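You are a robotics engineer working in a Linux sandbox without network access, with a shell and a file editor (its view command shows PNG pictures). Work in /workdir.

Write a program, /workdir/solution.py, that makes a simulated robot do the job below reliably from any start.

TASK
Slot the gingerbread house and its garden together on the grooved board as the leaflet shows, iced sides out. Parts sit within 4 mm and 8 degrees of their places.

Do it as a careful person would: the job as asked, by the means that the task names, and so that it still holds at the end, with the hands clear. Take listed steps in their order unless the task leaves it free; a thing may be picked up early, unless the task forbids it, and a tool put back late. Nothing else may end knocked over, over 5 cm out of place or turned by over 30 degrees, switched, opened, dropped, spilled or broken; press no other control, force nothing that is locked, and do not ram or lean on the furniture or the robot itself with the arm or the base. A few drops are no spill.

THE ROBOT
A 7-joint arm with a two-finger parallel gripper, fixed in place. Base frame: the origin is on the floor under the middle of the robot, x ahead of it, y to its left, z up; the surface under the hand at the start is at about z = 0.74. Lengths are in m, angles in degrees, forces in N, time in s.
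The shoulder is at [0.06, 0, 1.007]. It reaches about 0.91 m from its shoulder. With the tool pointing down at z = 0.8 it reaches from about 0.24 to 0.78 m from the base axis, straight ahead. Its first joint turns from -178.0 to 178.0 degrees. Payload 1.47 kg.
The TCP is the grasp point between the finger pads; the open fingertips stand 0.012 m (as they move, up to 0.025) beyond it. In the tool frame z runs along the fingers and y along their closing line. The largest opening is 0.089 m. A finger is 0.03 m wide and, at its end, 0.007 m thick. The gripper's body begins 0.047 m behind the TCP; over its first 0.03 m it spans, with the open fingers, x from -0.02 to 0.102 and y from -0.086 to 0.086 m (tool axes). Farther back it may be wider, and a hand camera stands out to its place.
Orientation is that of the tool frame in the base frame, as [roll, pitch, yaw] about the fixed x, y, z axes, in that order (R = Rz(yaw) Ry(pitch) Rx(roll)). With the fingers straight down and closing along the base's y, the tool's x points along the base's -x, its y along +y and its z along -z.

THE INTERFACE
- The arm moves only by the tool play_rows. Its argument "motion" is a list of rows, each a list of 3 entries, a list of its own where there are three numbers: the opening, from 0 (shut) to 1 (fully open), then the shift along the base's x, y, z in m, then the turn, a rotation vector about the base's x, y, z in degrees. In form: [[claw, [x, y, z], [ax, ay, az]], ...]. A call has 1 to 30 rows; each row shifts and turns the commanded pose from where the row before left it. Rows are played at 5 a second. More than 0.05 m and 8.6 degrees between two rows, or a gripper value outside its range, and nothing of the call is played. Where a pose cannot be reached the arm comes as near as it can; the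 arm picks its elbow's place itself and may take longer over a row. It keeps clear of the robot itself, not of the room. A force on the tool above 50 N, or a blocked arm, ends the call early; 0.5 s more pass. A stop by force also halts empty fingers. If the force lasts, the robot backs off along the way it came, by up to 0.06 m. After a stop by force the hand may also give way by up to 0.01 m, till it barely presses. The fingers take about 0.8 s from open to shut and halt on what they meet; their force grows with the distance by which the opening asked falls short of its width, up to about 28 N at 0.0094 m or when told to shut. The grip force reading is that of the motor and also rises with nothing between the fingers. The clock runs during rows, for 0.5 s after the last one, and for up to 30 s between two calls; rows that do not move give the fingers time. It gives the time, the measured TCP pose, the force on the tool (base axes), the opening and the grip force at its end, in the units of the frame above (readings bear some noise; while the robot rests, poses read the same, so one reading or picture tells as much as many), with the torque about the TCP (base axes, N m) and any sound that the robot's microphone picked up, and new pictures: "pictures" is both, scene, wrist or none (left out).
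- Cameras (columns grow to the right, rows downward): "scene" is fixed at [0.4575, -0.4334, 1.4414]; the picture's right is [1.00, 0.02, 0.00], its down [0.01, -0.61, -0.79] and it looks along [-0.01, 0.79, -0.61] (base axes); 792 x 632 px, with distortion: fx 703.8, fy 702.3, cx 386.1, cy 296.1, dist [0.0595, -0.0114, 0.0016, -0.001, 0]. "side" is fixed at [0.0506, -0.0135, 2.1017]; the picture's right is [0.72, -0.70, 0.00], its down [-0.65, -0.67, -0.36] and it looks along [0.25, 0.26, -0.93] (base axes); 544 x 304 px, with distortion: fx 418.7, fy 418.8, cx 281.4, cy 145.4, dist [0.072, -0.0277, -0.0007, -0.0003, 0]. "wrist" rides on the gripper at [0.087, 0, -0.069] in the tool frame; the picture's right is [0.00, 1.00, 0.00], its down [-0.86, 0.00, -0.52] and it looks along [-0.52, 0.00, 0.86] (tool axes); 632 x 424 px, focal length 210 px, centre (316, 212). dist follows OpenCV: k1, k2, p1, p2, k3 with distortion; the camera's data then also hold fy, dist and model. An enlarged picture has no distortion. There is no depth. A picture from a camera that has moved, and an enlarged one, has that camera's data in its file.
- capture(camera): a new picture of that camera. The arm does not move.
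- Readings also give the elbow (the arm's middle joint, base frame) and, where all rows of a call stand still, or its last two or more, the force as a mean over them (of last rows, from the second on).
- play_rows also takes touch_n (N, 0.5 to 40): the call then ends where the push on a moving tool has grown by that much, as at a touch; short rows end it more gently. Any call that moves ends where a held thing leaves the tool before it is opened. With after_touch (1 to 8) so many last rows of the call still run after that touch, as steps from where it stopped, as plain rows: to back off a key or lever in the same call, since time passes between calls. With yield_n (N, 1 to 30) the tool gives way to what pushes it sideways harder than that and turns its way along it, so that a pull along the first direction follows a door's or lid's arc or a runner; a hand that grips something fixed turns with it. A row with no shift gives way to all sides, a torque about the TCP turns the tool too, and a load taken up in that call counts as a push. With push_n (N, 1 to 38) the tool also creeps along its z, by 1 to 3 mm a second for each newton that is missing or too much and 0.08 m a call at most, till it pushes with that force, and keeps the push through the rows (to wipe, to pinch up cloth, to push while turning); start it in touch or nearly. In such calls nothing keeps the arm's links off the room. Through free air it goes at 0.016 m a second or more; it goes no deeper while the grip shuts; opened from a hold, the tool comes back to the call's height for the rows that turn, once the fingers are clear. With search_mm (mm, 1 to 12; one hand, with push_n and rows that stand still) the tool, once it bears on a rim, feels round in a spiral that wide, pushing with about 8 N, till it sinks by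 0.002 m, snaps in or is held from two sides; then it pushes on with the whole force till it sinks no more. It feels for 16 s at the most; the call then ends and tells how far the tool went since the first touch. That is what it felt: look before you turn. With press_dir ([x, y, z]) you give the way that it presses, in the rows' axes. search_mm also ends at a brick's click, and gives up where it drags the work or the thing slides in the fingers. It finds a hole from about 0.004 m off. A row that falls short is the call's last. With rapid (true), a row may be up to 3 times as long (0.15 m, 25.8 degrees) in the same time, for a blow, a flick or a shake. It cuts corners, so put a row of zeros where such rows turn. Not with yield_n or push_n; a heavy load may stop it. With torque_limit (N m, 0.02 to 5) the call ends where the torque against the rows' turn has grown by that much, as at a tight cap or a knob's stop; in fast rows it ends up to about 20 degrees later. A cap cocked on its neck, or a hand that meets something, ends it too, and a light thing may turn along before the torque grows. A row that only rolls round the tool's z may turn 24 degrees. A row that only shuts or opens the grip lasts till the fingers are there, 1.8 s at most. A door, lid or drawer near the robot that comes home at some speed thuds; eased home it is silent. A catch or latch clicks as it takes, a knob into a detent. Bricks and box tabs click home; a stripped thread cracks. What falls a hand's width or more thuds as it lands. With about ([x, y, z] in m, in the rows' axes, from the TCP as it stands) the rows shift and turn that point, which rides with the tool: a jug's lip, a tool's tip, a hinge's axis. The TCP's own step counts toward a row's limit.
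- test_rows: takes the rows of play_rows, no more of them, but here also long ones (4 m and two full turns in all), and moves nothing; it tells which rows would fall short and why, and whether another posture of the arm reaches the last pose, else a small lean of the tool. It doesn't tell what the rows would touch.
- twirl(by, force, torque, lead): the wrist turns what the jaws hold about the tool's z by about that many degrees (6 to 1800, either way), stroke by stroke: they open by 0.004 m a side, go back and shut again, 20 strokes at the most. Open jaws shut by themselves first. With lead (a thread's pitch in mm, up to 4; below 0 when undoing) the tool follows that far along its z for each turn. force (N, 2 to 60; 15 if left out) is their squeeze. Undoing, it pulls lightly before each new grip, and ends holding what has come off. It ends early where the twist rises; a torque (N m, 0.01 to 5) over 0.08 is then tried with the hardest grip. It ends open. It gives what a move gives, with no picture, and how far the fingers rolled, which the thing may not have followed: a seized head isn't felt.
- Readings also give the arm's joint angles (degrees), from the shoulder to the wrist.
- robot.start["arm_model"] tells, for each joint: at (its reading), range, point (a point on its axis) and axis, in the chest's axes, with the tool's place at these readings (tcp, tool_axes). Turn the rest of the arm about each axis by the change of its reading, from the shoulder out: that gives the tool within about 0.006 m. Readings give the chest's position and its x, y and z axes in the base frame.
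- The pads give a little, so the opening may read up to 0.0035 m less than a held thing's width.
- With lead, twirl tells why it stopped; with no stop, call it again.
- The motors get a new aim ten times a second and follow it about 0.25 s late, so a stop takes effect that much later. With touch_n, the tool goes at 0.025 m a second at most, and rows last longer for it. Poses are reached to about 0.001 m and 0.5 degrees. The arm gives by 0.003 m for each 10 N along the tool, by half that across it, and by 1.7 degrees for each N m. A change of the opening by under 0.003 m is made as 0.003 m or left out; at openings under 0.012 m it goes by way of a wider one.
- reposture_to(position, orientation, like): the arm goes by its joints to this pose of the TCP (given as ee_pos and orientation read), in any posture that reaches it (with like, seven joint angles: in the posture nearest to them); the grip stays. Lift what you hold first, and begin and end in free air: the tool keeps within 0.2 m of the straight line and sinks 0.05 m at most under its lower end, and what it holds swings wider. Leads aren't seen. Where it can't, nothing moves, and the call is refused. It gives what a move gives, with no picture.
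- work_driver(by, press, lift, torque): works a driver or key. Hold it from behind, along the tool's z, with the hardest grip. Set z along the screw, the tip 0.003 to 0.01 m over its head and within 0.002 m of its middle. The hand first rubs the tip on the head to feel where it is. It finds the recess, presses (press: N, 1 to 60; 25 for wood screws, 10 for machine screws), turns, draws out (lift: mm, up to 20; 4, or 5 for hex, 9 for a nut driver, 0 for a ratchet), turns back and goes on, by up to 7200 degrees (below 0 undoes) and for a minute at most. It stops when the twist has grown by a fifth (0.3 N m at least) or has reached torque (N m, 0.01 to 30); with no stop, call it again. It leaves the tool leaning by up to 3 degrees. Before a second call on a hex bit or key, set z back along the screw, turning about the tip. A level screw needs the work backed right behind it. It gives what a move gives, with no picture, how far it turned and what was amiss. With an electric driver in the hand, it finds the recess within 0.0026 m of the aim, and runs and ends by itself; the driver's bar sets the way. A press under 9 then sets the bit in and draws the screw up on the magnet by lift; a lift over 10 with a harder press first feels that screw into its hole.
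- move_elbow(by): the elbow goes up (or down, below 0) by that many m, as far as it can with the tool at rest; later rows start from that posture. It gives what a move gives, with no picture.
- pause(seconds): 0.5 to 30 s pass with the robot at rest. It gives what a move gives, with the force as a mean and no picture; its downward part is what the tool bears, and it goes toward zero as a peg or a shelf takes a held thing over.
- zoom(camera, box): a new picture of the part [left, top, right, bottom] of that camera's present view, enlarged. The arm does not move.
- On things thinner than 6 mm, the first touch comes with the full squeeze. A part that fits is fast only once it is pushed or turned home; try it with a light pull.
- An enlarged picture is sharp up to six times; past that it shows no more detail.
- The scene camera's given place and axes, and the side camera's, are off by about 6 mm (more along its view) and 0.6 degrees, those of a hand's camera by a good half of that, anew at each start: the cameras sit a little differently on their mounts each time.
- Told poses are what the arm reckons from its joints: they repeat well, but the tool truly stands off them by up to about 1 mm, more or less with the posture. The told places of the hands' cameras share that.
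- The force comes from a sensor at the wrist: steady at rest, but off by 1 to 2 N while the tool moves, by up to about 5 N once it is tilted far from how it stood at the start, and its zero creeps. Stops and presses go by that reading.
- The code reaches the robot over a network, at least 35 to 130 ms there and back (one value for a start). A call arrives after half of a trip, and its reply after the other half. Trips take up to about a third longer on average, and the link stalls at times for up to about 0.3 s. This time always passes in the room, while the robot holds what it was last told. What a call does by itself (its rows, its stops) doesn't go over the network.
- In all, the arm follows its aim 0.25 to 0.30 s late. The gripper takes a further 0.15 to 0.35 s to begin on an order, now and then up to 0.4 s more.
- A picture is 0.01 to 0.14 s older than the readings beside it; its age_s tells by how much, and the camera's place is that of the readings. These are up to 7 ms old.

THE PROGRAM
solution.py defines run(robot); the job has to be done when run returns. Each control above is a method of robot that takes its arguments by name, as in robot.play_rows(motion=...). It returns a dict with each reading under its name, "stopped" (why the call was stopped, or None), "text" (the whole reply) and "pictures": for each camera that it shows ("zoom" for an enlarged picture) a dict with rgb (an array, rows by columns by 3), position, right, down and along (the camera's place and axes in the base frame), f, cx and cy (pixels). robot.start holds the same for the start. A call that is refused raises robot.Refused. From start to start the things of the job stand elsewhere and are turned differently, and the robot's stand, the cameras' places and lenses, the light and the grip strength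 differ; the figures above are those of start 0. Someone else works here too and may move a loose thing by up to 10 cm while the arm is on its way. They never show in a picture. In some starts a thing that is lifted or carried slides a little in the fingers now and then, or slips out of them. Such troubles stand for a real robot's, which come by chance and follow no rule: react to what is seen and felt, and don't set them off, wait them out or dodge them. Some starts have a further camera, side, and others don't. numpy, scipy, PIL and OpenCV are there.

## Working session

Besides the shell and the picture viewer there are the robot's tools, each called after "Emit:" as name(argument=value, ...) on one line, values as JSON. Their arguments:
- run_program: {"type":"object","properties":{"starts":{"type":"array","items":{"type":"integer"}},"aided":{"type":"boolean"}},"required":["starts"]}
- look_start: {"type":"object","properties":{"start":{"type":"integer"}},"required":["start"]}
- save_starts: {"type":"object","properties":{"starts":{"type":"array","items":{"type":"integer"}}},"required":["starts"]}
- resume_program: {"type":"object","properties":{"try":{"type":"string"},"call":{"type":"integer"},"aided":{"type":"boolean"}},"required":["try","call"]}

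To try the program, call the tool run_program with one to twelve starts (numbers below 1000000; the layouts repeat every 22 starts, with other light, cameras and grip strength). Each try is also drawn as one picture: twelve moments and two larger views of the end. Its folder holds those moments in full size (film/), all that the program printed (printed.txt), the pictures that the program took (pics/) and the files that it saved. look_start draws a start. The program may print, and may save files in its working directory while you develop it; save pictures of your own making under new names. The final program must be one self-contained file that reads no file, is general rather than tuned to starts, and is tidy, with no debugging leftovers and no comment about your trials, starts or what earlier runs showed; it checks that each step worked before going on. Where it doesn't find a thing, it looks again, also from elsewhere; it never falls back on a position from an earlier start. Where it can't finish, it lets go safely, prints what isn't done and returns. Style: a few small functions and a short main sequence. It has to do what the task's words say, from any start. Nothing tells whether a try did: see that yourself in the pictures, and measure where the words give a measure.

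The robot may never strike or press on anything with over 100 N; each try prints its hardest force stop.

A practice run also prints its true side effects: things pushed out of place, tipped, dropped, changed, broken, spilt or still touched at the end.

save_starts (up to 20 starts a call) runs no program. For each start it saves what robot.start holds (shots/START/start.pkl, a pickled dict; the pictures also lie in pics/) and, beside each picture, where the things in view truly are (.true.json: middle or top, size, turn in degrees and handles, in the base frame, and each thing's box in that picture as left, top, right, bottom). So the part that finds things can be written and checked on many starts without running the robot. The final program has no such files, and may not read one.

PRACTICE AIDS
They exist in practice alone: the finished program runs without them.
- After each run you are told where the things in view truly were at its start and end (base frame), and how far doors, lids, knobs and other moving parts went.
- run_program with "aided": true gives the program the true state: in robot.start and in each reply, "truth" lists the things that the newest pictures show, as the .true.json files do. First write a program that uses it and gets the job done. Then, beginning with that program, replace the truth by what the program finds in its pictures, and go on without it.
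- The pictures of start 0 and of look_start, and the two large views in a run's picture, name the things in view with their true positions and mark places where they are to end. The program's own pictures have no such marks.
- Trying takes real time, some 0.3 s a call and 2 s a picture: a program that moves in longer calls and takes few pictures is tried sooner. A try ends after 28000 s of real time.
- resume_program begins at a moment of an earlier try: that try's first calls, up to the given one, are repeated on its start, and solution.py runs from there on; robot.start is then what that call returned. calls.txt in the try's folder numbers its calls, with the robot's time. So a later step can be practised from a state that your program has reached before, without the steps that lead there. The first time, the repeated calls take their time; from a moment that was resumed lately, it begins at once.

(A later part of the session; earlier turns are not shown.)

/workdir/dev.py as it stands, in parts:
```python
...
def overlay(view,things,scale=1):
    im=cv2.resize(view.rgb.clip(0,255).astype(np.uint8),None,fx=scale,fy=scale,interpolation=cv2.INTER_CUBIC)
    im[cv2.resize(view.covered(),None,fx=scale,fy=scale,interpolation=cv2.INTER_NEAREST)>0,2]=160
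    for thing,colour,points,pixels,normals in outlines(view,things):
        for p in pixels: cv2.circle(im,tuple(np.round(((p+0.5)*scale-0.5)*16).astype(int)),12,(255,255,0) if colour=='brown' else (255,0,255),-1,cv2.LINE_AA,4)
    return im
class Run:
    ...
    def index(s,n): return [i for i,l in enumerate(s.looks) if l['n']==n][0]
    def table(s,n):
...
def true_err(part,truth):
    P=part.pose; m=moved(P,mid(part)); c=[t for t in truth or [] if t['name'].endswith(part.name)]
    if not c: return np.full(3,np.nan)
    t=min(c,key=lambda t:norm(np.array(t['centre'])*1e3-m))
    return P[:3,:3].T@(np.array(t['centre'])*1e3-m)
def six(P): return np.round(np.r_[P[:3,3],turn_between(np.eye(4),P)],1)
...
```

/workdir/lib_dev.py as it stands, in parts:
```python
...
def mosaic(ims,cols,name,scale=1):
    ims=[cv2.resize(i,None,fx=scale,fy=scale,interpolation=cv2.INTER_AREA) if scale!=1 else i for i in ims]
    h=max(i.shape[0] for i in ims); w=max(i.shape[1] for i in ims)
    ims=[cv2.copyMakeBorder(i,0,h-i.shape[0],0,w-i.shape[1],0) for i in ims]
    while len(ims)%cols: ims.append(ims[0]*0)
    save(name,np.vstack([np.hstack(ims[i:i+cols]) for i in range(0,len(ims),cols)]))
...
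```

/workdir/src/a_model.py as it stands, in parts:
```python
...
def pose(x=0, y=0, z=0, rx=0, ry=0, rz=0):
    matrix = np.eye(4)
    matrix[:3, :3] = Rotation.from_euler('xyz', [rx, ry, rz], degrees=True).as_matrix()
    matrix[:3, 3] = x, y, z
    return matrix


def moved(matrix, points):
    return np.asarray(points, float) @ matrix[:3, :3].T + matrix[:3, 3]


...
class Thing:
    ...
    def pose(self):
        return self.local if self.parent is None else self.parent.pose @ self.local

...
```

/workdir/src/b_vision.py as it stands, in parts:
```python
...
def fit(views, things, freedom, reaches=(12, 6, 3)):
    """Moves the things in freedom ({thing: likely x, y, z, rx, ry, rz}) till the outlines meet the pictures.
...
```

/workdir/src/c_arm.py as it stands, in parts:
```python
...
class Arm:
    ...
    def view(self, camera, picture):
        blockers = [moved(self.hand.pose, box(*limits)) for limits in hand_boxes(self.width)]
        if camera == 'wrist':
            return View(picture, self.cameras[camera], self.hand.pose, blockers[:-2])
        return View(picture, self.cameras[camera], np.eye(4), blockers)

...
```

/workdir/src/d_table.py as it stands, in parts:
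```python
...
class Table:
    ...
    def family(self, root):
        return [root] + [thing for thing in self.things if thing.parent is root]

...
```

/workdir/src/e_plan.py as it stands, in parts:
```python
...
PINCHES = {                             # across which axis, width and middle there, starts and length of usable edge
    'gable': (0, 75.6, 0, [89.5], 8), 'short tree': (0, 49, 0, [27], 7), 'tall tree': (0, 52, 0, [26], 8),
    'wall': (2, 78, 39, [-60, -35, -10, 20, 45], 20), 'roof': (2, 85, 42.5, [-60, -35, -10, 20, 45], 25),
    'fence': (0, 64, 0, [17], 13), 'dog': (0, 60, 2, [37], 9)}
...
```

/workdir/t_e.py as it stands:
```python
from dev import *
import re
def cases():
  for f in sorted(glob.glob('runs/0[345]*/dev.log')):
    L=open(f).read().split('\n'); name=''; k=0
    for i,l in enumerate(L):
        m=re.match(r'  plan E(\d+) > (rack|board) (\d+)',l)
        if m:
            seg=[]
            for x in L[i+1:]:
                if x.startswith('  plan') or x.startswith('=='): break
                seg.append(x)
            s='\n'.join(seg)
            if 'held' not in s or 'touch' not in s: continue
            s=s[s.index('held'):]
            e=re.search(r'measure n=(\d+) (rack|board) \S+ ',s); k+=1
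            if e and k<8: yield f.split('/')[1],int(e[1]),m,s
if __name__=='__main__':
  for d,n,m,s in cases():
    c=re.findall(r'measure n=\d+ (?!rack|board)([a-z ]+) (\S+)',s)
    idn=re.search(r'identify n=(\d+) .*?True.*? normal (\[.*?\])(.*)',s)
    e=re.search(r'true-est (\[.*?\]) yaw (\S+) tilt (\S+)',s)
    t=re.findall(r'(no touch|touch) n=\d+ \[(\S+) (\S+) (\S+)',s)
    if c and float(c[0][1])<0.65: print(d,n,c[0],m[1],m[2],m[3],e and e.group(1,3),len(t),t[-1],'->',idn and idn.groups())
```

```bash
cd /workdir && cat > t_h.py <<'EOF'
from t_e import *
def load():
    out=[]; runs={}
    for d,n,m,s in cases():
        if d[:3] in('030','031','032','033','050'): continue
        r=runs.get(d) or runs.setdefault(d,Run(d))
        try: i=r.index(n)
        except: continue
        L=r.looks[i-1]
        if L['n']!=n-1 or not L['truth']: continue
        t,part=r.table(n-1)
        if part.parent is not t.arm.hand: part=t.family(t.arm.hand)[1]
        v=r.view(t,n-1); out.append((d,n,t,part,v,L['truth'],m[3]))
    return out
if __name__=='__main__':
    ims=[]
    for d,n,t,part,v,truth,tilt in load():
        arm=t.arm; e0=true_err(part,truth); tool=arm.hand.pose; P0=part.pose
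        met=fit([v],t.things,{arm.hand:(2,0,2,0,5,0)},(14,7,3))[part]
        e1=true_err(part,truth); tr=min([x for x in truth if x['name'].endswith(part.name)],key=lambda x:norm(np.array(x['centre'])*1e3-moved(part.pose,part.middle)))
        cam=moved(inv(part.pose),v.pose[:3,3])
        print(d,n,part.name,'cam',cam.round(),'pre',e0.round(1),'post',e1.round(1),'met %.2f'%met,'step',six(inv(tool)@arm.hand.pose)[[0,2,4]],'w %.1f'%arm.width)
        if abs(e1[1])>4 and len(ims)<12:
            im=overlay(v,t.things); cv2.putText(im,f'{d} {n} {e1.round(1)}',(5,20),0,0.6,(255,0,0),2); ims.append(im)
    mosaic(ims,3,'v')
EOF
python t_h.py 2>&1 | cut -c1-200
```

```text
037_start30 130 wall cam [140.  -6.  39.] pre [-1.1  0.3 -0.7] post [ 4.2 -1.1 -0.7] met 0.76 step [-3.   4.6  0.6] w 73.6
037_start49 59 window gable cam [ -1. 133.  89.] pre [-0.8 -2.  -1.4] post [-0.8  3.4  0.1] met 0.47 step [-4.8  5.1  2.7] w 71.6
037_start51 169 roof cam [107. -32.  41.] pre [ 0.4 -0.1  0.7] post [ 3.  -1.4  0.7] met 0.74 step [-1.7  2.4  0.1] w 80.3
037_start52 127 door gable cam [ -2.   6. 214.] pre [ 0.9  0.6 -0.5] post [ 0.9 -0.2  0.5] met 0.82 step [-1.3  0.2  0.1] w 71.5
037_start52 260 wall cam [-31. 135.  37.] pre [-0.6 -1.  -1. ] post [-2.6  3.3 -1. ] met 0.79 step [-5.6  0.6  5.5] w 73.6
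037_start52 599 tall tree cam [  -2. -142.   32.] pre [-1.1  0.4 -0.9] post [-1.1 -2.4  0.2] met 0.68 step [-0.9  3.9 -2.8] w 47.2
037_start54 259 short tree cam [  -0. -134.   26.] pre [-0.3  1.9 -1.7] post [-0.3 -1.2  0.9] met 0.80 step [-0.8  3.7  1.4] w 42.0
038_start30 77 door gable cam [  1.  28. 210.] pre [-0.6  0.5 -1.2] post [-0.6 -0.3  1.6] met 0.66 step [-2.5  1.  -0.4] w 71.3
038_start30 171 wall cam [-19. 120.  40.] pre [-0.1 -0.6 -0.6] post [-1.2  7.3 -0.6] met 0.85 step [-2.4  5.4 -3.6] w 73.6
038_start30 369 roof cam [107.   4.  42.] pre [0.6 0.6 0.2] post [3.2 0.4 0.2] met 0.91 step [-2.   1.8  0.1] w 79.9
038_start46 123 door gable cam [ -3.  -9. 212.] pre [ 0.4  0.4 -1.5] post [0.4 0.3 0.2] met 0.68 step [-0.7  1.4 -0.6] w 71.5
038_start46 378 fence cam [ -3. -11. 140.] pre [ 1.1  0.4 -0.7] post [ 1.1 -1.8 -4.3] met 0.79 step [-0.2  0.6 10.8] w 60.3
038_start49 108 window gable cam [   0. -133.   69.] pre [ 0.5  0.1 -1.1] post [ 0.5 -6.6  0.9] met 0.50 step [-4.   7.   2.4] w 71.3
038_start49 231 door gable cam [ -0. 131. 116.] pre [-0.6 -0.1 -1.6] post [-0.6  6.1  1.4] met 0.78 step [-0.9  5.6 -4.1] w 71.6
038_start49 274 door gable cam [  0.  13. 208.] pre [ 0.1  0.9 -0. ] post [0.1 0.7 2.4] met 0.79 step [-2.   1.4  0.1] w 71.3
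038_start49 549 tall tree cam [ -0. -33. 147.] pre [-1.4 -0.2 -1. ] post [-1.4 -1.9  2.3] met 0.70 step [-1.5  2.7 -1.3] w 47.1
038_start49 677 fence cam [ -0. 130.  45.] pre [ 0.5 -0.8 -0.9] post [ 0.5  1.1 -0.1] met 0.71 step [-1.2  1.7 -0.1] w 60.5
038_start51 146 roof cam [108. -34.  41.] pre [-1.3  0.9  1. ] post [ 2.3 -0.6  1. ] met 0.77 step [-2.4  3.  -0.2] w 80.3
038_start51 236 roof cam [162.  23.  44.] pre [-0.7 -0.4 -0.8] post [ 1.7 -0.2 -0.8] met 0.74 step [-1.7  1.7 -0.3] w 80.0
038_start51 364 short tree cam [ -1.  44. 147.] pre [-0.2 -0.5 -1.4] post [-0.2  0.4  1.1] met 0.75 step [-1.5  2.  -0.4] w 42.0
038_start51 465 fence cam [  1. -36. 136.] pre [-0.1  0.3  0. ] post [-0.1  0.   1. ] met 0.77 step [-1.4  0.9  1.8] w 60.1
041_start30 105 door gable cam [  -0. -133.   72.] pre [-0.4 -0.3 -0.9] post [-0.4 -4.6  0.1] met 0.48 step [-3.2  4.3  2.1] w 71.3
041_start44 59 window gable cam [ -3. -24. 212.] pre [ 0.6  0.9 -1.1] post [0.6 1.1 2.4] met 0.74 step [-2.6  2.2 -0.4] w 71.2
041_start44 111 door gable cam [   3. -134.   99.] pre [-0.7  0.3 -2.4] post [-0.7 -2.4  0.5] met 0.41 step [-1.1  4.2  1.4] w 71.2
041_start44 333 short tree cam [ -3. -38. 152.] pre [ 0.3  2.4 -1.8] post [0.3 0.9 0.1] met 0.84 step [-0.5  2.2 -0.6] w 41.6
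041_start44 386 tall tree cam [ -3. -49. 147.] pre [-0.7  0.2  0.4] post [-0.7 -0.7  2.8] met 0.69 step [-1.4  1.5 -1. ] w 47.1
041_start47 141 wall cam [109. -17.  39.] pre [ 0.5  0.6 -2.5] post [ 3.5  0.5 -2.5] met 0.63 step [-2.2  2.  -0.1] w 73.2
041_start47 256 roof cam [-83.  25.  42.] pre [ 1.1  1.  -0.6] post [-1.3  2.2 -0.6] met 0.43 step [-1.3  2.3  0. ] w 79.6
041_start53 82 door gable cam [   2. -136.   84.] pre [ 0.   1.7 -0.3] post [ 0.  -0.7  2.9] met 0.47 step [ 2.3  3.5 -2.7] w 71.2
041_start53 158 wall cam [147.  51.  37.] pre [ 0.6  0.2 -0.7] post [ 5.6  2.1 -0.7] met 0.82 step [-3.2  4.2 -1.2] w 73.3
042_start30 105 door gable cam [   0. -133.   72.] pre [-0.2 -0.6 -0.8] post [-0.2 -4.9  0.2] met 0.43 step [-3.3  4.4  2.5] w 71.3
042_start30 197 wall cam [-60. 127.  39.] pre [-0.4 -1.7 -0.9] post [ 3.2  8.  -0.9] met 0.80 step [-2.2  3.3 11.5] w 73.6
042_start30 426 roof cam [-10. 132.  43.] pre [-0.6 -0.3  0.1] post [2.6 8.  0.1] met 0.79 step [-3.5  8.3 -1.1] w 79.9
042_start30 475 roof cam [-15. 130.  42.] pre [-0.1 -0.2  0. ] post [-4.4  5.3  0. ] met 0.75 step [-1.   7.4 -4. ] w 79.9
042_start30 524 roof cam [-13. 129.  42.] pre [-0.3 -0.  -0.1] post [-4.7  5.6 -0.1] met 0.75 step [-1.2  7.5 -3.8] w 79.9
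042_start30 573 roof cam [  4. 131.  43.] pre [-0.3  0.5  0.1] post [3.6 5.5 0.1] met 0.53 step [-1.3  6.9 -2.9] w 79.9
042_start30 622 roof cam [-13. 129.  42.] pre [-0.5 -0.4 -0.8] post [-3.9  4.9 -0.8] met 0.60 step [-1.5  6.5 -3.6] w 79.9
042_start45 173 roof cam [-88. -29.  44.] pre [-0.1 -0.   0.6] post [-2.9 -1.3  0.6] met 0.78 step [-1.6  2.5 -0.2] w 80.3
042_start45 233 roof cam [-85. -40.  44.] pre [ 0.3  0.7 -0.9] post [-2.8 -1.5 -0.9] met 0.94 step [-1.5  3.3 -0.2] w 80.3
042_start47 120 wall cam [111. -19.  39.] pre [ 0.6  1.8 -1.8] post [ 3.9  1.4 -1.8] met 0.68 step [-2.2  2.3 -0.5] w 73.2
042_start47 259 roof cam [  -3. -134.   42.] pre [2.  2.  0.3] post [-3.4 -6.5  0.3] met 0.90 step [-3.2  9.5  1.3] w 80.0
042_start48 220 wall cam [-112.   32.   40.] pre [0.2 0.1 0. ] post [-2.7  0.8  0. ] met 0.93 step [-1.8  2.2 -0.6] w 74.0
042_start48 319 roof cam [101.  57.  41.] pre [0.  1.2 0. ] post [1.8 2.5 0. ] met 0.78 step [-0.9  1.7 -1.1] w 80.5
042_start48 485 short tree cam [  1.  42. 146.] pre [ 1.1  0.9 -2. ] post [1.1 0.6 0.1] met 0.89 step [-2.8  1.2  1.9] w 41.9
042_start50 125 wall cam [-135.    4.   41.] pre [-0.3  0.4 -0.9] post [-4.7  0.3 -0.9] met 0.90 step [-3.3  3.   0.1] w 73.2
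042_start50 195 door gable cam [ -2. 125.  73.] pre [-0.4  0.1 -1.3] post [-0.4  6.8 -0.4] met 0.83 step [-1.4  5.2 -3.4] w 71.2
042_start50 262 door gable cam [  2. -21. 201.] pre [-0.2 -1.7 -0.7] post [-0.2 -1.7  5.5] met 0.79 step [-2.4  5.3 -1.2] w 71.2
042_start50 362 roof cam [-106.   21.   44.] pre [-0.2  0.  -0.4] post [-4.4  0.9 -0.4] met 0.89 step [-2.9  3.  -0.5] w 79.6
047_start32 103 window gable cam [   1. -129.  103.] pre [-0.8  0.9 -3.2] post [-0.8 -6.4 -0.7] met 0.63 step [-2.6  6.1 -2.6] w 70.7
047_start32 176 window gable cam [ -1. -53. 204.] pre [-0.6  0.1  0.6] post [-0.6  0.1  2.1] met 0.67 step [-1.6  0.4  0.3] w 70.7
047_start32 298 wall cam [ 36. 125.  38.] pre [ 5.  -2.6 -0.8] post [ 4.1  2.  -0.8] met 0.57 step [-3.4  3.9  4.4] w 73.3
047_start49 83 window gable cam [   1. -129.   76.] pre [-1.   0.  -2.1] post [-1.  -3.5  1. ] met 0.38 step [ 0.4  4.6 -0.7] w 71.3
047_start49 203 door gable cam [ -1. 130. 125.] pre [-0.2  0.3 -2.5] post [-0.2  6.9  0.6] met 0.71 step [-2.2  5.8 -3.3] w 71.6
047_start49 246 door gable cam [  1.  13. 207.] pre [ 0.7  0.1 -0.2] post [ 0.7 -0.2  1.9] met 0.73 step [-1.9  1.1  0.1] w 71.3
047_start49 512 tall tree cam [   1. -132.   42.] pre [ 0.5  0.8 -1. ] post [ 0.5 -2.3  0. ] met 0.72 step [-1.5  3.8 -2.9] w 47.1
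047_start49 572 tall tree cam [   1. -131.   43.] pre [ 0.2 -0.8 -0.8] post [ 0.2 -2.   0.2] met 0.73 step [-0.   2.9 -3.8] w 47.1
047_start49 680 fence cam [ -1. 131.  37.] pre [ 1.1 -0.7 -0.8] post [ 1.1  0.6 -0.3] met 0.72 step [-0.4  1.3 -0.8] w 60.5
047_start54 351 fence cam [ -0.  26. 134.] pre [ 0.9 -2.7 -1.8] post [ 0.9 -0.4 -5.3] met 0.76 step [-0.9  0.8 11.3] w 60.0
047_start54 436 fence cam [ -0.  35. 133.] pre [0.7 0.  0.7] post [0.7 0.6 1.4] met 0.80 step [-1.1  1.1  2.1] w 60.0
047_start66 290 window gable cam [  -1. -134.  113.] pre [-0.3  2.7 -1.2] post [-0.3 -4.9  1.5] met 0.72 step [-1.7  6.4 -4.3] w 71.2
047_start66 334 window gable cam [  -1. -134.   97.] pre [-0.1  1.7 -1.4] post [-0.1 -5.3  0. ] met 0.79 step [-2.5  5.4 -2.7] w 71.2
047_start66 376 window gable cam [  1. -22. 211.] pre [-0.6  1.4 -0.2] post [-0.6  2.   2.5] met 0.48 step [-2.4  1.3 -0. ] w 71.2
047_start66 434 window gable cam [  1.   3. 209.] pre [-1.3  1.7 -0.8] post [-1.3  1.4  1.3] met 0.74 step [ 0.2  2.  -1.9] w 71.2
047_start66 492 window gable cam [  1.   5. 208.] pre [-0.7  1.5 -1.1] post [-0.7  0.8  0.7] met 0.74 step [ 0.5  1.9 -1.5] w 71.2
047_start66 550 window gable cam [  1.   5. 207.] pre [-0.6  1.9 -0.9] post [-0.6  1.3  0.9] met 0.74 step [ 0.3  1.8 -1.4] w 71.2
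047_start66 608 window gable cam [  1.   5. 208.] pre [-0.6  1.3 -0.3] post [-0.6  0.9  1.5] met 0.75 step [ 0.2  1.8 -1.7] w 71.2
047_start68 54 window gable cam [ -0.  11. 209.] pre [-0.3 -0.2 -2.6] post [-0.3 -0.7 -1. ] met 0.76 step [-1.4  0.8 -0.2] w 71.3
047_start68 335 fence cam [  0. 131.  50.] pre [ 1.1  0.5 -1. ] post [1.1 0.8 0.1] met 0.65 step [-0.2  0.8  1.4] w 59.2
047_start70 424 short tree cam [  4. 135.  28.] pre [ 0.5 -1.6 -3.8] post [ 0.5  0.2 -2. ] met 0.79 step [-0.6  2.3  1.4] w 42.4
047_start70 522 fence cam [ -4.  36. 136.] pre [-0.  -0.7  0.2] post [-0.  -0.4  2.6] met 0.85 step [-1.3  1.5 -1.2] w 60.4
```

```bash
cd /workdir && cat > t_h2.py <<'EOF'
from t_h import *
for d,n,t,part,v,truth,tilt in load():
    arm=t.arm; tool=arm.hand.pose; loc=part.local.copy(); W=PINCHES[part.kind][1]
    tr=min([x for x in truth if x['name'].endswith(part.name)],key=lambda x:norm(np.array(x['centre'])*1e3-moved(part.pose,part.middle)))
    s='%s %d %-12s tilt est %.0f true %s pre %s'%(d,n,part.name,math.degrees(math.acos(part.pose[2,2])),tr['tilt'],true_err(part,truth).round(1)[1])
    for give in (0,1,2):
        k=(arm.width+give)/W
        part.local=np.diag([1,k,1,1])@loc; arm.hand.local=tool
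        met=fit([v],t.things,{arm.hand:(2,0,2,0,5,0)},(14,7,3))[part]
        part.local=loc
        s+=' | %.2f %s %s'%(met,true_err(part,truth).round(1),six(inv(tool)@arm.hand.pose)[4])
    print(s)
EOF
python t_h2.py 2>&1 | cut -c1-200
```

```text
037_start30 130 wall         tilt est 90 true 90 pre 0.3 | 0.73 [ 0.4 -0.3 -0.7] 0.3 | 0.78 [ 1.2 -0.6 -0.7] 0.5 | 0.78 [ 2.1 -0.6 -0.7] 0.4
037_start49 59 window gable tilt est 0 true 1 pre -2.0 | 0.88 [-0.8  0.7  0.4] 0.1 | 0.79 [-0.8  1.6  0.2] 1.2 | 0.77 [-0.8  2.6  0.3] 1.7
037_start51 169 roof         tilt est 90 true 89 pre -0.1 | 0.78 [1.2 0.2 0.7] 0.2 | 0.77 [ 1.6 -0.1  0.7] 0.2 | 0.75 [ 2.  -0.4  0.7] 0.2
037_start52 127 door gable   tilt est 5 true 5 pre 0.6 | 0.93 [ 0.9 -0.1  0.5] 0.0 | 0.88 [ 0.9 -0.1  1.4] 0.0 | 0.84 [ 0.9 -0.1  1.4] 0.0
037_start52 260 wall         tilt est 90 true 90 pre -1.0 | 0.86 [-0.2  0.3 -1. ] 2.0 | 0.86 [-0.9  1.4 -1. ] 2.9 | 0.86 [-1.6  2.4 -1. ] 3.8
037_start52 599 tall tree    tilt est 5 true 5 pre 0.4 | 0.88 [-1.1  0.9 -0.6] -0.4 | 0.91 [-1.1  0.  -0.5] -0.3 | 0.89 [-1.1 -0.6 -0.3] -0.1
037_start54 259 short tree   tilt est 5 true 5 pre 1.9 | 0.64 [-0.3  6.1 -0.4] 3.6 | 0.71 [-0.3  5.2  0. ] 5.5 | 0.75 [-0.3  3.6  0.3] 5.6
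038_start30 77 door gable   tilt est 5 true 5 pre 0.5 | 0.72 [-0.6 -0.4  0.2] -0.4 | 0.72 [-0.6 -0.1  0.8] -0.2 | 0.71 [-0.6  0.4  2. ] -0.1
038_start30 171 wall         tilt est 90 true 90 pre -0.6 | 0.89 [ 0.4  2.  -0.6] -0.8 | 0.86 [-0.4  3.3 -0.6] -1.1 | 0.88 [-0.9  4.7 -0.6] -1.7
038_start30 369 roof         tilt est 90 true 90 pre 0.6 | 0.89 [1.1 0.3 0.2] 0.3 | 0.87 [1.5 0.3 0.2] 0.3 | 0.90 [1.9 0.3 0.2] 0.2
038_start46 123 door gable   tilt est 0 true 1 pre 0.4 | 0.80 [0.4 0.2 0.8] -0.7 | 0.77 [0.4 0.1 2. ] -0.8 | 0.72 [0.4 0.3 0.2] -0.6
038_start46 378 fence        tilt est 4 true 4 pre 0.4 | 0.78 [ 1.1 -1.8 -4.4] 11.0 | 0.78 [ 1.1 -1.8 -4.4] 10.8 | 0.81 [ 1.1 -1.8 -4.3] 10.8
038_start49 108 window gable tilt est 0 true 0 pre 0.1 | 0.89 [ 0.5 -0.9  0.5] -1.3 | 0.90 [ 0.5 -1.9  0.7] -1.2 | 0.83 [ 0.5 -3.2  0.9] -0.6
038_start49 231 door gable   tilt est 0 true 0 pre -0.1 | 0.92 [-0.6  0.9  0.8] -0.9 | 0.89 [-0.6  2.3  0.9] -1.7 | 0.82 [-0.6  3.5  1. ] -2.5
038_start49 274 door gable   tilt est 5 true 5 pre 0.9 | 0.91 [0.1 0.5 0.8] 0.1 | 0.91 [0.1 0.7 2.2] 0.0 | 0.89 [0.1 0.9 3.5] -0.1
038_start49 549 tall tree    tilt est 5 true 5 pre -0.2 | 0.76 [-1.4 -0.1 -2.5] -0.0 | 0.77 [-1.4 -0.5 -1.4] -0.4 | 0.80 [-1.4 -0.9 -0.2] -1.0
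038_start49 677 fence        tilt est 4 true 4 pre -0.8 | 0.59 [ 0.5  0.2 -0.4] -0.7 | 0.64 [ 0.5  0.5 -0.3] -0.1 | 0.71 [ 0.5  1.  -0.1] -0.3
038_start51 146 roof         tilt est 90 true 90 pre 0.9 | 0.80 [0.4 0.9 1. ] 0.1 | 0.80 [0.8 0.6 1. ] 0.0 | 0.79 [1.2 0.4 1. ] -0.1
038_start51 236 roof         tilt est 90 true 90 pre -0.4 | 0.92 [ 2.2 -0.2 -0.8] -0.4 | 0.90 [ 2.5 -0.1 -0.8] -0.4 | 0.90 [ 2.6 -0.  -0.8] -0.4
038_start51 364 short tree   tilt est 0 true 1 pre -0.5 | 0.66 [-0.2  0.6 -8.2] 7.3 | 0.75 [-0.2 -2.1 -5.8] 1.7 | 0.75 [-0.2 -1.9 -5.5] 1.6
038_start51 465 fence        tilt est 4 true 4 pre 0.3 | 0.78 [-0.1  0.4 -0.2] 2.2 | 0.81 [-0.1  0.3  0.3] 2.1 | 0.83 [-0.1  0.2  0.7] 2.1
041_start30 105 door gable   tilt est 5 true 5 pre -0.3 | 0.82 [-0.4 -1.3  0.8] -1.4 | 0.82 [-0.4 -2.3  0.9] -0.8 | 0.71 [-0.4 -3.5  0.9] -0.0
041_start44 59 window gable tilt est 0 true 1 pre 0.9 | 0.91 [0.6 1.2 1.2] -0.4 | 0.90 [0.6 1.  2.6] -0.5 | 0.84 [0.6 1.  2.8] -0.5
041_start44 111 door gable   tilt est 0 true 2 pre 0.3 | 0.87 [-0.7 -1.4  0.1] 1.1 | 0.82 [-0.7 -2.6  0.1] 2.0 | 0.69 [-0.7 -4.   0.3] 2.8
041_start44 333 short tree   tilt est 0 true 2 pre 2.4 | 0.71 [ 0.3  2.3 -4.3] 0.4 | 0.87 [ 0.3  2.4 -4.7] 0.5 | 0.87 [ 0.3  2.5 -4.9] 0.5
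041_start44 386 tall tree    tilt est 5 true 5 pre 0.2 | 0.88 [-0.7  1.3 -1.6] -0.1 | 0.88 [-0.7  0.7 -0.5] -0.5 | 0.81 [-0.7  0.2  0.6] -0.8
041_start47 141 wall         tilt est 90 true 90 pre 0.6 | 0.60 [ 0.9  1.1 -2.5] 0.3 | 0.60 [ 1.4  1.1 -2.5] 0.1 | 0.62 [ 2.   0.8 -2.5] 0.2
041_start47 256 roof         tilt est 90 true 89 pre 1.0 | 0.43 [ 0.4  1.  -0.6] 0.4 | 0.43 [ 0.1  1.3 -0.6] 0.3 | 0.42 [-0.2  1.5 -0.6] 0.3
041_start53 82 door gable   tilt est 0 true 1 pre 1.7 | 0.93 [ 0.  -0.4  0.8] 0.2 | 0.86 [ 0.  -1.2  0.6] 1.1 | 0.81 [ 0.  -1.9  0.9] 0.8
041_start53 158 wall         tilt est 90 true 90 pre 0.2 | 0.89 [ 1.1  0.  -0.7] -0.3 | 0.86 [ 2.   0.4 -0.7] -0.5 | 0.85 [ 3.   0.9 -0.7] -0.7
042_start30 105 door gable   tilt est 5 true 5 pre -0.6 | 0.84 [-0.2 -1.8  1.2] -1.1 | 0.84 [-0.2 -2.6  1.2] -0.7 | 0.72 [-0.2 -4.   1.5] -0.1
042_start30 197 wall         tilt est 90 true 89 pre -1.7 | 0.79 [ 1.   1.9 -0.9] 4.1 | 0.78 [ 1.6  3.4 -0.9] 5.9 | 0.74 [ 2.   4.7 -0.9] 7.2
042_start30 426 roof         tilt est 90 true 90 pre -0.3 | 0.86 [-0.7  1.4  0.1] -0.5 | 0.82 [-0.   2.7  0.1] -0.7 | 0.84 [0.6 4.1 0.1] -0.7
042_start30 475 roof         tilt est 90 true 90 pre -0.2 | 0.84 [0.4 1.5 0. ] -0.4 | 0.83 [-0.4  2.9  0. ] -0.5 | 0.84 [-1.1  4.4  0. ] -0.4
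042_start30 524 roof         tilt est 90 true 90 pre -0.0 | 0.85 [ 0.2  1.9 -0.1] -0.0 | 0.83 [-0.6  3.2 -0.1] -0.0 | 0.83 [-1.4  4.6 -0.1] -0.0
042_start30 573 roof         tilt est 90 true 91 pre 0.5 | 0.73 [-0.5  2.1  0.1] 1.2 | 0.72 [0.2 3.9 0.1] 1.6 | 0.73 [1.  5.4 0.1] 1.6
042_start30 622 roof         tilt est 90 true 91 pre -0.4 | 0.79 [ 0.2  1.6 -0.8] 0.7 | 0.76 [-0.5  3.  -0.8] 0.8 | 0.75 [-1.3  4.3 -0.8] 0.6
042_start45 173 roof         tilt est 90 true 89 pre -0.0 | 0.83 [-2.  -0.   0.6] 0.1 | 0.83 [-2.2 -0.4  0.6] 0.1 | 0.79 [-2.4 -0.5  0.6] -0.2
042_start45 233 roof         tilt est 90 true 90 pre 0.7 | 0.91 [-2.   0.4 -0.9] 0.1 | 0.93 [-2.2  0.1 -0.9] -0.1 | 0.94 [-2.3 -0.3 -0.9] -0.2
042_start47 120 wall         tilt est 90 true 90 pre 1.8 | 0.70 [ 1.9  2.6 -1.8] -0.6 | 0.63 [ 1.8  2.1 -1.8] -0.1 | 0.64 [ 2.3  1.9 -1.8] -0.2
042_start47 259 roof         tilt est 90 true 90 pre 2.0 | 0.93 [0.3 0.5 0.3] 1.2 | 0.93 [-0.4 -1.   0.3] 1.3 | 0.93 [-1.1 -2.4  0.3] 1.3
042_start48 220 wall         tilt est 90 true 90 pre 0.1 | 0.92 [-0.6 -0.2  0. ] -0.1 | 0.93 [-1.2  0.   0. ] -0.3 | 0.94 [-1.7  0.3  0. ] -0.4
042_start48 319 roof         tilt est 90 true 90 pre 1.2 | 0.86 [0.1 0.4 0. ] -0.1 | 0.86 [0.5 0.8 0. ] -0.4 | 0.84 [0.8 1.3 0. ] -0.6
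042_start48 485 short tree   tilt est 5 true 4 pre 0.9 | 0.71 [ 1.1 -1.2 -4.4] 3.2 | 0.80 [ 1.1 -1.5 -5.4] 3.5 | 0.86 [ 1.1 -1.5 -5.6] 3.5
042_start50 125 wall         tilt est 90 true 89 pre 0.4 | 0.90 [-1.5  0.2 -0.9] 0.1 | 0.93 [-2.2  0.2 -0.9] 0.1 | 0.93 [-3.   0.2 -0.9] 0.1
042_start50 195 door gable   tilt est 5 true 4 pre 0.1 | 0.92 [-0.4  1.   0.4] -1.1 | 0.90 [-0.4  2.3  0.3] -1.6 | 0.88 [-0.4  3.6  0. ] -2.1
042_start50 262 door gable   tilt est 0 true 1 pre -1.7 | 0.85 [-0.2 -1.1  2.6] -1.4 | 0.85 [-0.2 -1.5  4. ] -1.2 | 0.82 [-0.2 -1.7  5.2] -1.1
042_start50 362 roof         tilt est 90 true 90 pre 0.0 | 0.87 [-1.8 -0.5 -0.4] -0.2 | 0.87 [-2.3 -0.2 -0.4] -0.2 | 0.90 [-2.9  0.1 -0.4] -0.3
047_start32 103 window gable tilt est 5 true 7 pre 0.9 | 0.87 [-0.8 -0.3 -1. ] 0.8 | 0.87 [-0.8 -1.6 -0.9] 0.2 | 0.84 [-0.8 -2.9 -1. ] -0.3
047_start32 176 window gable tilt est 5 true 5 pre 0.1 | 0.85 [-0.6  0.3  1. ] 0.3 | 0.86 [-0.6 -0.4  2.2] -0.0 | 0.84 [-0.6 -1.   3.4] -0.3
047_start32 298 wall         tilt est 90 true 90 pre -2.6 | 0.86 [ 1.5  0.2 -0.8] -1.5 | 0.85 [ 2.2  1.6 -0.8] -1.5 | 0.85 [ 2.9  3.  -0.8] -1.4
047_start49 83 window gable tilt est 0 true 1 pre 0.0 | 0.90 [-1.  -1.3  0.3] -1.2 | 0.92 [-1.  -2.3  0.4] -0.9 | 0.85 [-1.  -3.5  0.7] -0.5
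047_start49 203 door gable   tilt est 0 true 0 pre 0.3 | 0.83 [-0.2  1.7 -0.3] -0.3 | 0.79 [-0.2  3.  -0.1] -1.3 | 0.77 [-0.2  4.3  0.1] -2.0
047_start49 246 door gable   tilt est 5 true 5 pre 0.1 | 0.88 [ 0.7 -0.2  1.3] 0.0 | 0.87 [ 0.7 -0.   2.8] -0.1 | 0.81 [0.7 0.  3.3] -0.1
047_start49 512 tall tree    tilt est 5 true 4 pre 0.8 | 0.92 [ 0.5  0.8 -1. ] -2.0 | 0.93 [ 0.5  0.1 -0.7] -2.6 | 0.92 [ 0.5 -0.6 -0.4] -2.9
047_start49 572 tall tree    tilt est 5 true 3 pre -0.8 | 0.92 [ 0.2  1.1 -1.1] -2.7 | 0.93 [ 0.2  0.3 -0.7] -3.0 | 0.93 [ 0.2 -0.2 -0.4] -3.9
047_start49 680 fence        tilt est 4 true 5 pre -0.7 | 0.80 [ 1.1 -0.2 -0.3] 0.6 | 0.79 [ 1.1  0.2 -0.3] 0.0 | 0.79 [ 1.1  0.6 -0.2] -0.7
047_start54 351 fence        tilt est 5 true 3 pre -2.7 | 0.79 [ 0.9 -0.4 -5.1] 11.4 | 0.79 [ 0.9 -0.4 -5. ] 11.3 | 0.74 [ 0.9 -0.4 -5.1] 11.3
047_start54 436 fence        tilt est 4 true 4 pre 0.0 | 0.85 [0.7 0.2 0.5] 2.5 | 0.85 [0.7 0.3 0.8] 2.4 | 0.86 [0.7 0.4 1.1] 2.2
047_start66 290 window gable tilt est 0 true 1 pre 2.7 | 0.81 [-0.3  1.3  0.8] 1.3 | 0.77 [-0.3  0.1  0.8] 1.8 | 0.77 [-0.3 -1.8  1.2] -2.6
047_start66 334 window gable tilt est 0 true 1 pre 1.7 | 0.96 [-0.1  0.8  0.1] 0.5 | 0.88 [-0.1 -0.6  0. ] 0.1 | 0.87 [-0.1 -2.   0. ] -1.0
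047_start66 376 window gable tilt est 0 true 1 pre 1.4 | 0.72 [-0.6  2.4  2.2] 0.1 | 0.72 [-0.6  2.3  2.9] 0.1 | 0.69 [-0.6  2.1  4.2] -0.0
047_start66 434 window gable tilt est 0 true 2 pre 1.7 | 0.89 [-1.3  1.4  1.3] -1.8 | 0.86 [-1.3  1.4  2.7] -1.8 | 0.82 [-1.3  1.4  1.9] -1.8
047_start66 492 window gable tilt est 0 true 1 pre 1.5 | 0.90 [-0.7  0.9  1.3] -1.4 | 0.90 [-0.7  1.   2.9] -1.3 | 0.79 [-0.7  0.8  1.2] -1.4
047_start66 550 window gable tilt est 0 true 1 pre 1.9 | 0.90 [-0.6  1.4  1.7] -1.3 | 0.90 [-0.6  1.5  3.4] -1.2 | 0.79 [-0.6  1.3  1.5] -1.2
047_start66 608 window gable tilt est 0 true 2 pre 1.3 | 0.91 [-0.6  0.9  1.7] -1.6 | 0.88 [-0.6  0.9  3.2] -1.4 | 0.79 [-0.6  0.9  2.4] -1.5
047_start68 54 window gable tilt est 0 true 1 pre -0.2 | 0.90 [-0.3 -0.4  0.9] -0.4 | 0.82 [-0.3 -0.7 -0.8] -0.2 | 0.82 [-0.3 -0.6 -0.6] -0.2
047_start68 335 fence        tilt est 4 true 4 pre 0.5 | 0.79 [1.1 0.6 0.2] 0.1 | 0.79 [1.1 1.2 0.5] -0.2 | 0.75 [1.1 1.4 0.5] 0.2
047_start70 424 short tree   tilt est 5 true 5 pre -1.6 | 0.51 [ 0.5 -4.2 -2.8] 2.4 | 0.50 [ 0.5 -3.9 -2.5] 3.5 | 0.69 [ 0.5 -2.8 -2.1] 4.6
047_start70 522 fence        tilt est 4 true 1 pre -0.7 | 0.85 [-0.  -1.   0.8] -0.8 | 0.85 [-0.  -0.7  1.7] -1.1 | 0.87 [-0.  -0.6  2.1] -1.2
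```

```bash
cd /workdir && nproc; for d in runs/04[89]* runs/050*; do echo $d $(stat -c %y $d/pics/000_scene.png | cut -c12-19) $(stat -c %y $d/film.png | cut -c12-19) $(wc -l < $d/calls.txt); done; cat phys.py; ls /tmp/fall*.pkl | wc -l
```

```text
2
runs/048_start11 00:00:00 00:00:00 289
runs/048_start12 00:00:00 00:00:00 294
runs/048_start13 00:00:00 00:00:00 516
runs/048_start14 00:00:00 00:00:00 388
runs/048_start15 00:00:00 00:00:00 712
runs/048_start16 00:00:00 00:00:00 381
runs/049_start13 00:00:00 00:00:00 314
runs/049_start14 00:00:00 00:00:00 298
runs/049_start15 00:00:00 00:00:00 294
runs/049_start16 00:00:00 00:00:00 322
runs/050_start13 00:00:00 00:00:00 293
runs/050_start14 00:00:00 00:00:00 299
runs/050_start15 00:00:00 00:00:00 373
runs/050_start16 00:00:00 00:00:00 841
"""my own rough physics model, for making fallen-part states and trying pushes offline"""
from t_plan import *
import mujoco
def convex_pieces(o):
    o=[np.array(p,float) for p in o]; o=[p for i,p in enumerate(o) if norm(p-o[i-1])>1e-6]
    if cv2.contourArea(np.float32(o),True)<0: o=o[::-1]
    cr=lambda a,b,c:(b[0]-a[0])*(c[1]-a[1])-(b[1]-a[1])*(c[0]-a[0])
    idx=list(range(len(o))); tris=[]
    while len(idx)>3:
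        best=None
        for k in range(len(idx)):
            a,b,c=(o[idx[(k+d)%len(idx)]] for d in (-1,0,1))
            if cr(a,b,c)<=1e-9: continue
            if any(min(cr(a,b,o[j]),cr(b,c,o[j]),cr(c,a,o[j]))>=-1e-9 for j in idx if j not in (idx[k-1],idx[k],idx[(k+1)%len(idx)])): continue
            if best is None or norm(a-c)<best[0]: best=(norm(a-c),k)
        k=best[1]; tris.append([idx[k-1],idx[k],idx[(k+1)%len(idx)]]); idx.pop(k)
    tris.append(idx); area=lambda P:cv2.contourArea(cv2.convexHull(np.float32([o[i] for i in P])))
    tris=[set(t) for t in tris if area(t)>1e-3]; go=True
    while go:
        go=False
        for a,b in itertools.combinations(tris,2):
            if len(a&b)>=2 and abs(area(a|b)-area(a)-area(b))<0.01: tris.remove(a); tris.remove(b); tris.append(a|b); go=True; break
    return [np.array([o[i] for i in P]) for P in tris]
def quat(P): q=Rotation.from_matrix(P[:3,:3]).as_quat(); return np.r_[q[3],q[:3]]
S_=lambda v:' '.join('%.6g'%x for x in np.ravel(v))
class World:
    def __init__(s,t):
        s.t=t; s.free=[x for x in t.things if x.name!='leaflet']; A=[];B=[]
        for i,x in enumerate(t.things):
            if 'brown' in x.solids:
                h=x.cloud[:,1].max(); sol=[prism(p,-h,h) for p in convex_pieces(OUTLINES[x.kind])]
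            else: sol=[q for g in x.solids.values() for q in g]
            if x.name=='board': sol[-1]=box(-150,150,-100,100,-10,0)
            if x.name=='rack': sol[0]=sol[0].copy(); sol[0][0,:,2]=-8
            G=''
            for j,q in enumerate(sol):
                A.append(f'<mesh name="m{i}_{j}" vertex="{S_(q/1e3)}"/>'); G+=f'<geom type="mesh" mesh="m{i}_{j}" density="{700 if "brown" in x.solids else 900}"/>'
            B.append(f'<body name="b{i}" pos="{S_(x.pose[:3,3]/1e3)}" quat="{S_(quat(x.pose))}">{"<freejoint/>"*(x in s.free)}{G}</body>')
        (cx,cy),(w,h),a=cv2.minAreaRect(t.corners)
        B.append(f'<geom type="box" size="{w/2e3} {h/2e3} .02" pos="{cx/1e3} {cy/1e3} .72" euler="0 0 {a}"/><geom type="plane" size="3 3 1"/>')
        G=''.join(f'<geom type="box" friction="1.2" priority="1" density="2000" pos="{S_((b[::2]+b[1::2])/2e3)}" size="{S_((b[1::2]-b[::2])/2e3)}"/>' for b in hand_boxes(10)[:8])
        B.append(f'<body name="hand" pos="0 0 2" gravcomp="1"><freejoint/>{G}</body>')
        s.m=mujoco.MjModel.from_xml_string(f'<mujoco><option timestep="0.001" cone="elliptic" impratio="3" integrator="implicitfast"><flag multiccd="enable"/></option><default><geom friction="0.6" solref="0.004 1"/></default><asset>{"".join(A)}</asset><worldbody>{"".join(B)}</worldbody></mujoco>')
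        s.d=mujoco.MjData(s.m); s.hand=s.m.body('hand').id; s.aim=None
    def put(s,x,P,v=(0,0,0,0,0,0)):
        i=s.free.index(x) if x!='hand' else len(s.free); s.d.qpos[7*i:7*i+7]=np.r_[P[:3,3]/1e3,quat(P)]; s.d.qvel[6*i:6*i+6]=v
    def get(s,x):
        i=s.free.index(x) if x!='hand' else len(s.free); q=s.d.qpos[7*i:7*i+7]; P=pose(*q[:3]*1e3); P[:3,:3]=Rotation.from_quat(np.r_[q[4:],q[3]]).as_matrix(); return P
    def run(s,T): s.put('hand',pose(z=2000)); mujoco.mj_step(s.m,s.d,int(T*1000))
    def stroke(s,way,press=0,touch=0,speed=40):
        """the hand follows poses on springs; gives the index at which the touch force was met"""
        i=len(s.free); s.put('hand',way[0]); R=quat(way[0]); pts=[way[0][:3,3]]
        for a,b in zip(way,way[1:]): pts+=list(np.linspace(a[:3,3],b[:3,3],max(2,int(apart(a,b)[0]/speed*500)))[1:])
        top=0
        for p in pts:
            e=p/1e3-s.d.qpos[7*i:7*i+3]; F=3000*e-60*s.d.qvel[6*i:6*i+3]; top=max(top,norm(F))
            if press: F[2]=-press-30*s.d.qvel[6*i+2]
            s.d.qfrc_applied[6*i:6*i+3]=F; s.d.qpos[7*i+3:7*i+7]=R; s.d.qvel[6*i+3:6*i+6]=0; mujoco.mj_step(s.m,s.d,2)
            if touch and norm(3000*e)>touch+2.4: break
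        s.d.qfrc_applied[:]=0; return s.get('hand'),bool(touch and norm(3000*e)>touch+2.4)
    def sync(s):
        for x in s.free:
            if x.grooves: x.local=s.get(x)
        for x in s.free:
            if not x.grooves:
                x.hand_over(None,s.get(x))
def jobs_of(t): return allot(t)
def scenario(seed):
    rng=np.random.default_rng(seed); s=rng.integers(11); k=seed%12
    t0,_,_=table_at(s,0); t=t0; jobs=allot(t)
    for part,place,depth in jobs[:k]: part.hand_over(t.board,raised(t.board.pose@place,0.1))
    part,place,depth=jobs[k]; w=World(t); w.run(0.15); 
    m=plan(t,part,place,depth); grip,start,spot=m; held=inv(grip.tool)
    above=raised(pose_of(spot)@grip.tool,spot.depth+30); lifted=raised(start,14)
    cloud=t.cloud(above,part,radius=900); things=cKDTree(cloud)
    for height in np.arange(max(lifted[2,3],above[2,3]),1100,15):
        way=crossing(lifted,above,height,(0,0,0)); points=np.vstack([moved(tool@held,part.cloud[::4]) for tool in way])
        if points[:,2].min()>770 and things.query(points,distance_upper_bound=22)[0].min()>22 and all(clearance(tool,6,cloud)>20 for tool in way): break
    way=[lifted]+t.arm.route(lifted,above,height,(0,0,0)); way=[p for a,b in zip(way,way[1:]) for p in line(a,b,45)]
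    i=rng.integers(len(way)-1); P=way[i]@held; v=(way[i+1]@held-P)[:3,3]*5/1e3*rng.uniform(.5,1)
    w.put(part,P@pose(*part.middle)@pose(0,0,0,*rng.normal(size=3)*(2,5,2))@pose(*-part.middle),np.r_[v,rng.normal(size=3)*(0.7,1.5,0.5)]); w.run(1.6); w.sync()
    return t,w,jobs,k,s
def draw(t,centre,scale=1.6,size=400):
    im=np.full((size,size,3),(90,110,130),np.uint8); F=[]
    V=pose(rx=-20)
    for x in t.things:
        for col,g in x.solids.items():
            for q in g:
                W=moved(V,moved(x.pose,q)-centre); n=q.shape[1]
                for f in [W[0],W[1]]+[np.array([W[0,i],W[0,i-1],W[1,i-1],W[1,i]]) for i in range(n)]:
                    nn=sum(np.cross(f[i-1],f[i]) for i in range(len(f))); sh=0.5+0.5*abs(nn@(0.3,0.3,0.9))/(norm(nn)+1e-9)
                    F.append(((col not in('white',) and q is not g[0] or col in('brown','green'),f[:,2].mean()+20*(col=='brown')),f,np.array(dict(brown=(190,110,60),icing=(255,255,255),white=(230,230,230),green=(40,130,50),wood=(220,190,120))[col])*sh))
    for _,f,c in sorted(F,key=lambda a:a[0]):
        p=np.int32(f[:,:2]*(scale,-scale)+size/2); cv2.fillPoly(im,[p],c.tolist()); cv2.polylines(im,[p],True,(c*.6).tolist())
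    return im
def restore(seed):
    s,k,q=pickle.load(open(f'/tmp/fall{seed}.pkl','rb')); t,_,_=table_at(s,0); jobs=allot(t); w=World(t); w.d.qpos[:]=q; w.sync(); return t,w,jobs,k,s
def kind(t,part,m,place):
    grip,start,spot=m; P=pose_of(spot)
    final=spot.parent is t.board and norm((spot.local-place)[:3,3])<12 and (part.kind=='roof' and spot.depth==10 or any(apart(spot.local,place@a)[1]<4.5 for a in alike(part)))
    final|=part.kind=='roof' and spot.depth==10
    return '%s%d>%s'%('E' if grip.edgewise else 'F',tilt(start),'home' if final else 'bed' if spot.parent is None else spot.parent.name[0]+('up' if abs(P[2,2])>.9 else 'side'))
if __name__=='__main__':
    for seed in range(int(sys.argv[1]),int(sys.argv[2])):
        t0=time.time(); t,w,jobs,k,s=scenario(seed); part=jobs[k][0]
        pickle.dump((s,k,w.d.qpos.copy()),open(f'/tmp/fall{seed}.pkl','wb'))
        print(seed,s,part.name,moved(part.pose,part.middle).round(),part.pose[2,1].round(2),[p.name for p,pl,_ in jobs[:k] if not in_place(t,p,pl)],'%.0fs'%(time.time()-t0),flush=True)
254
```

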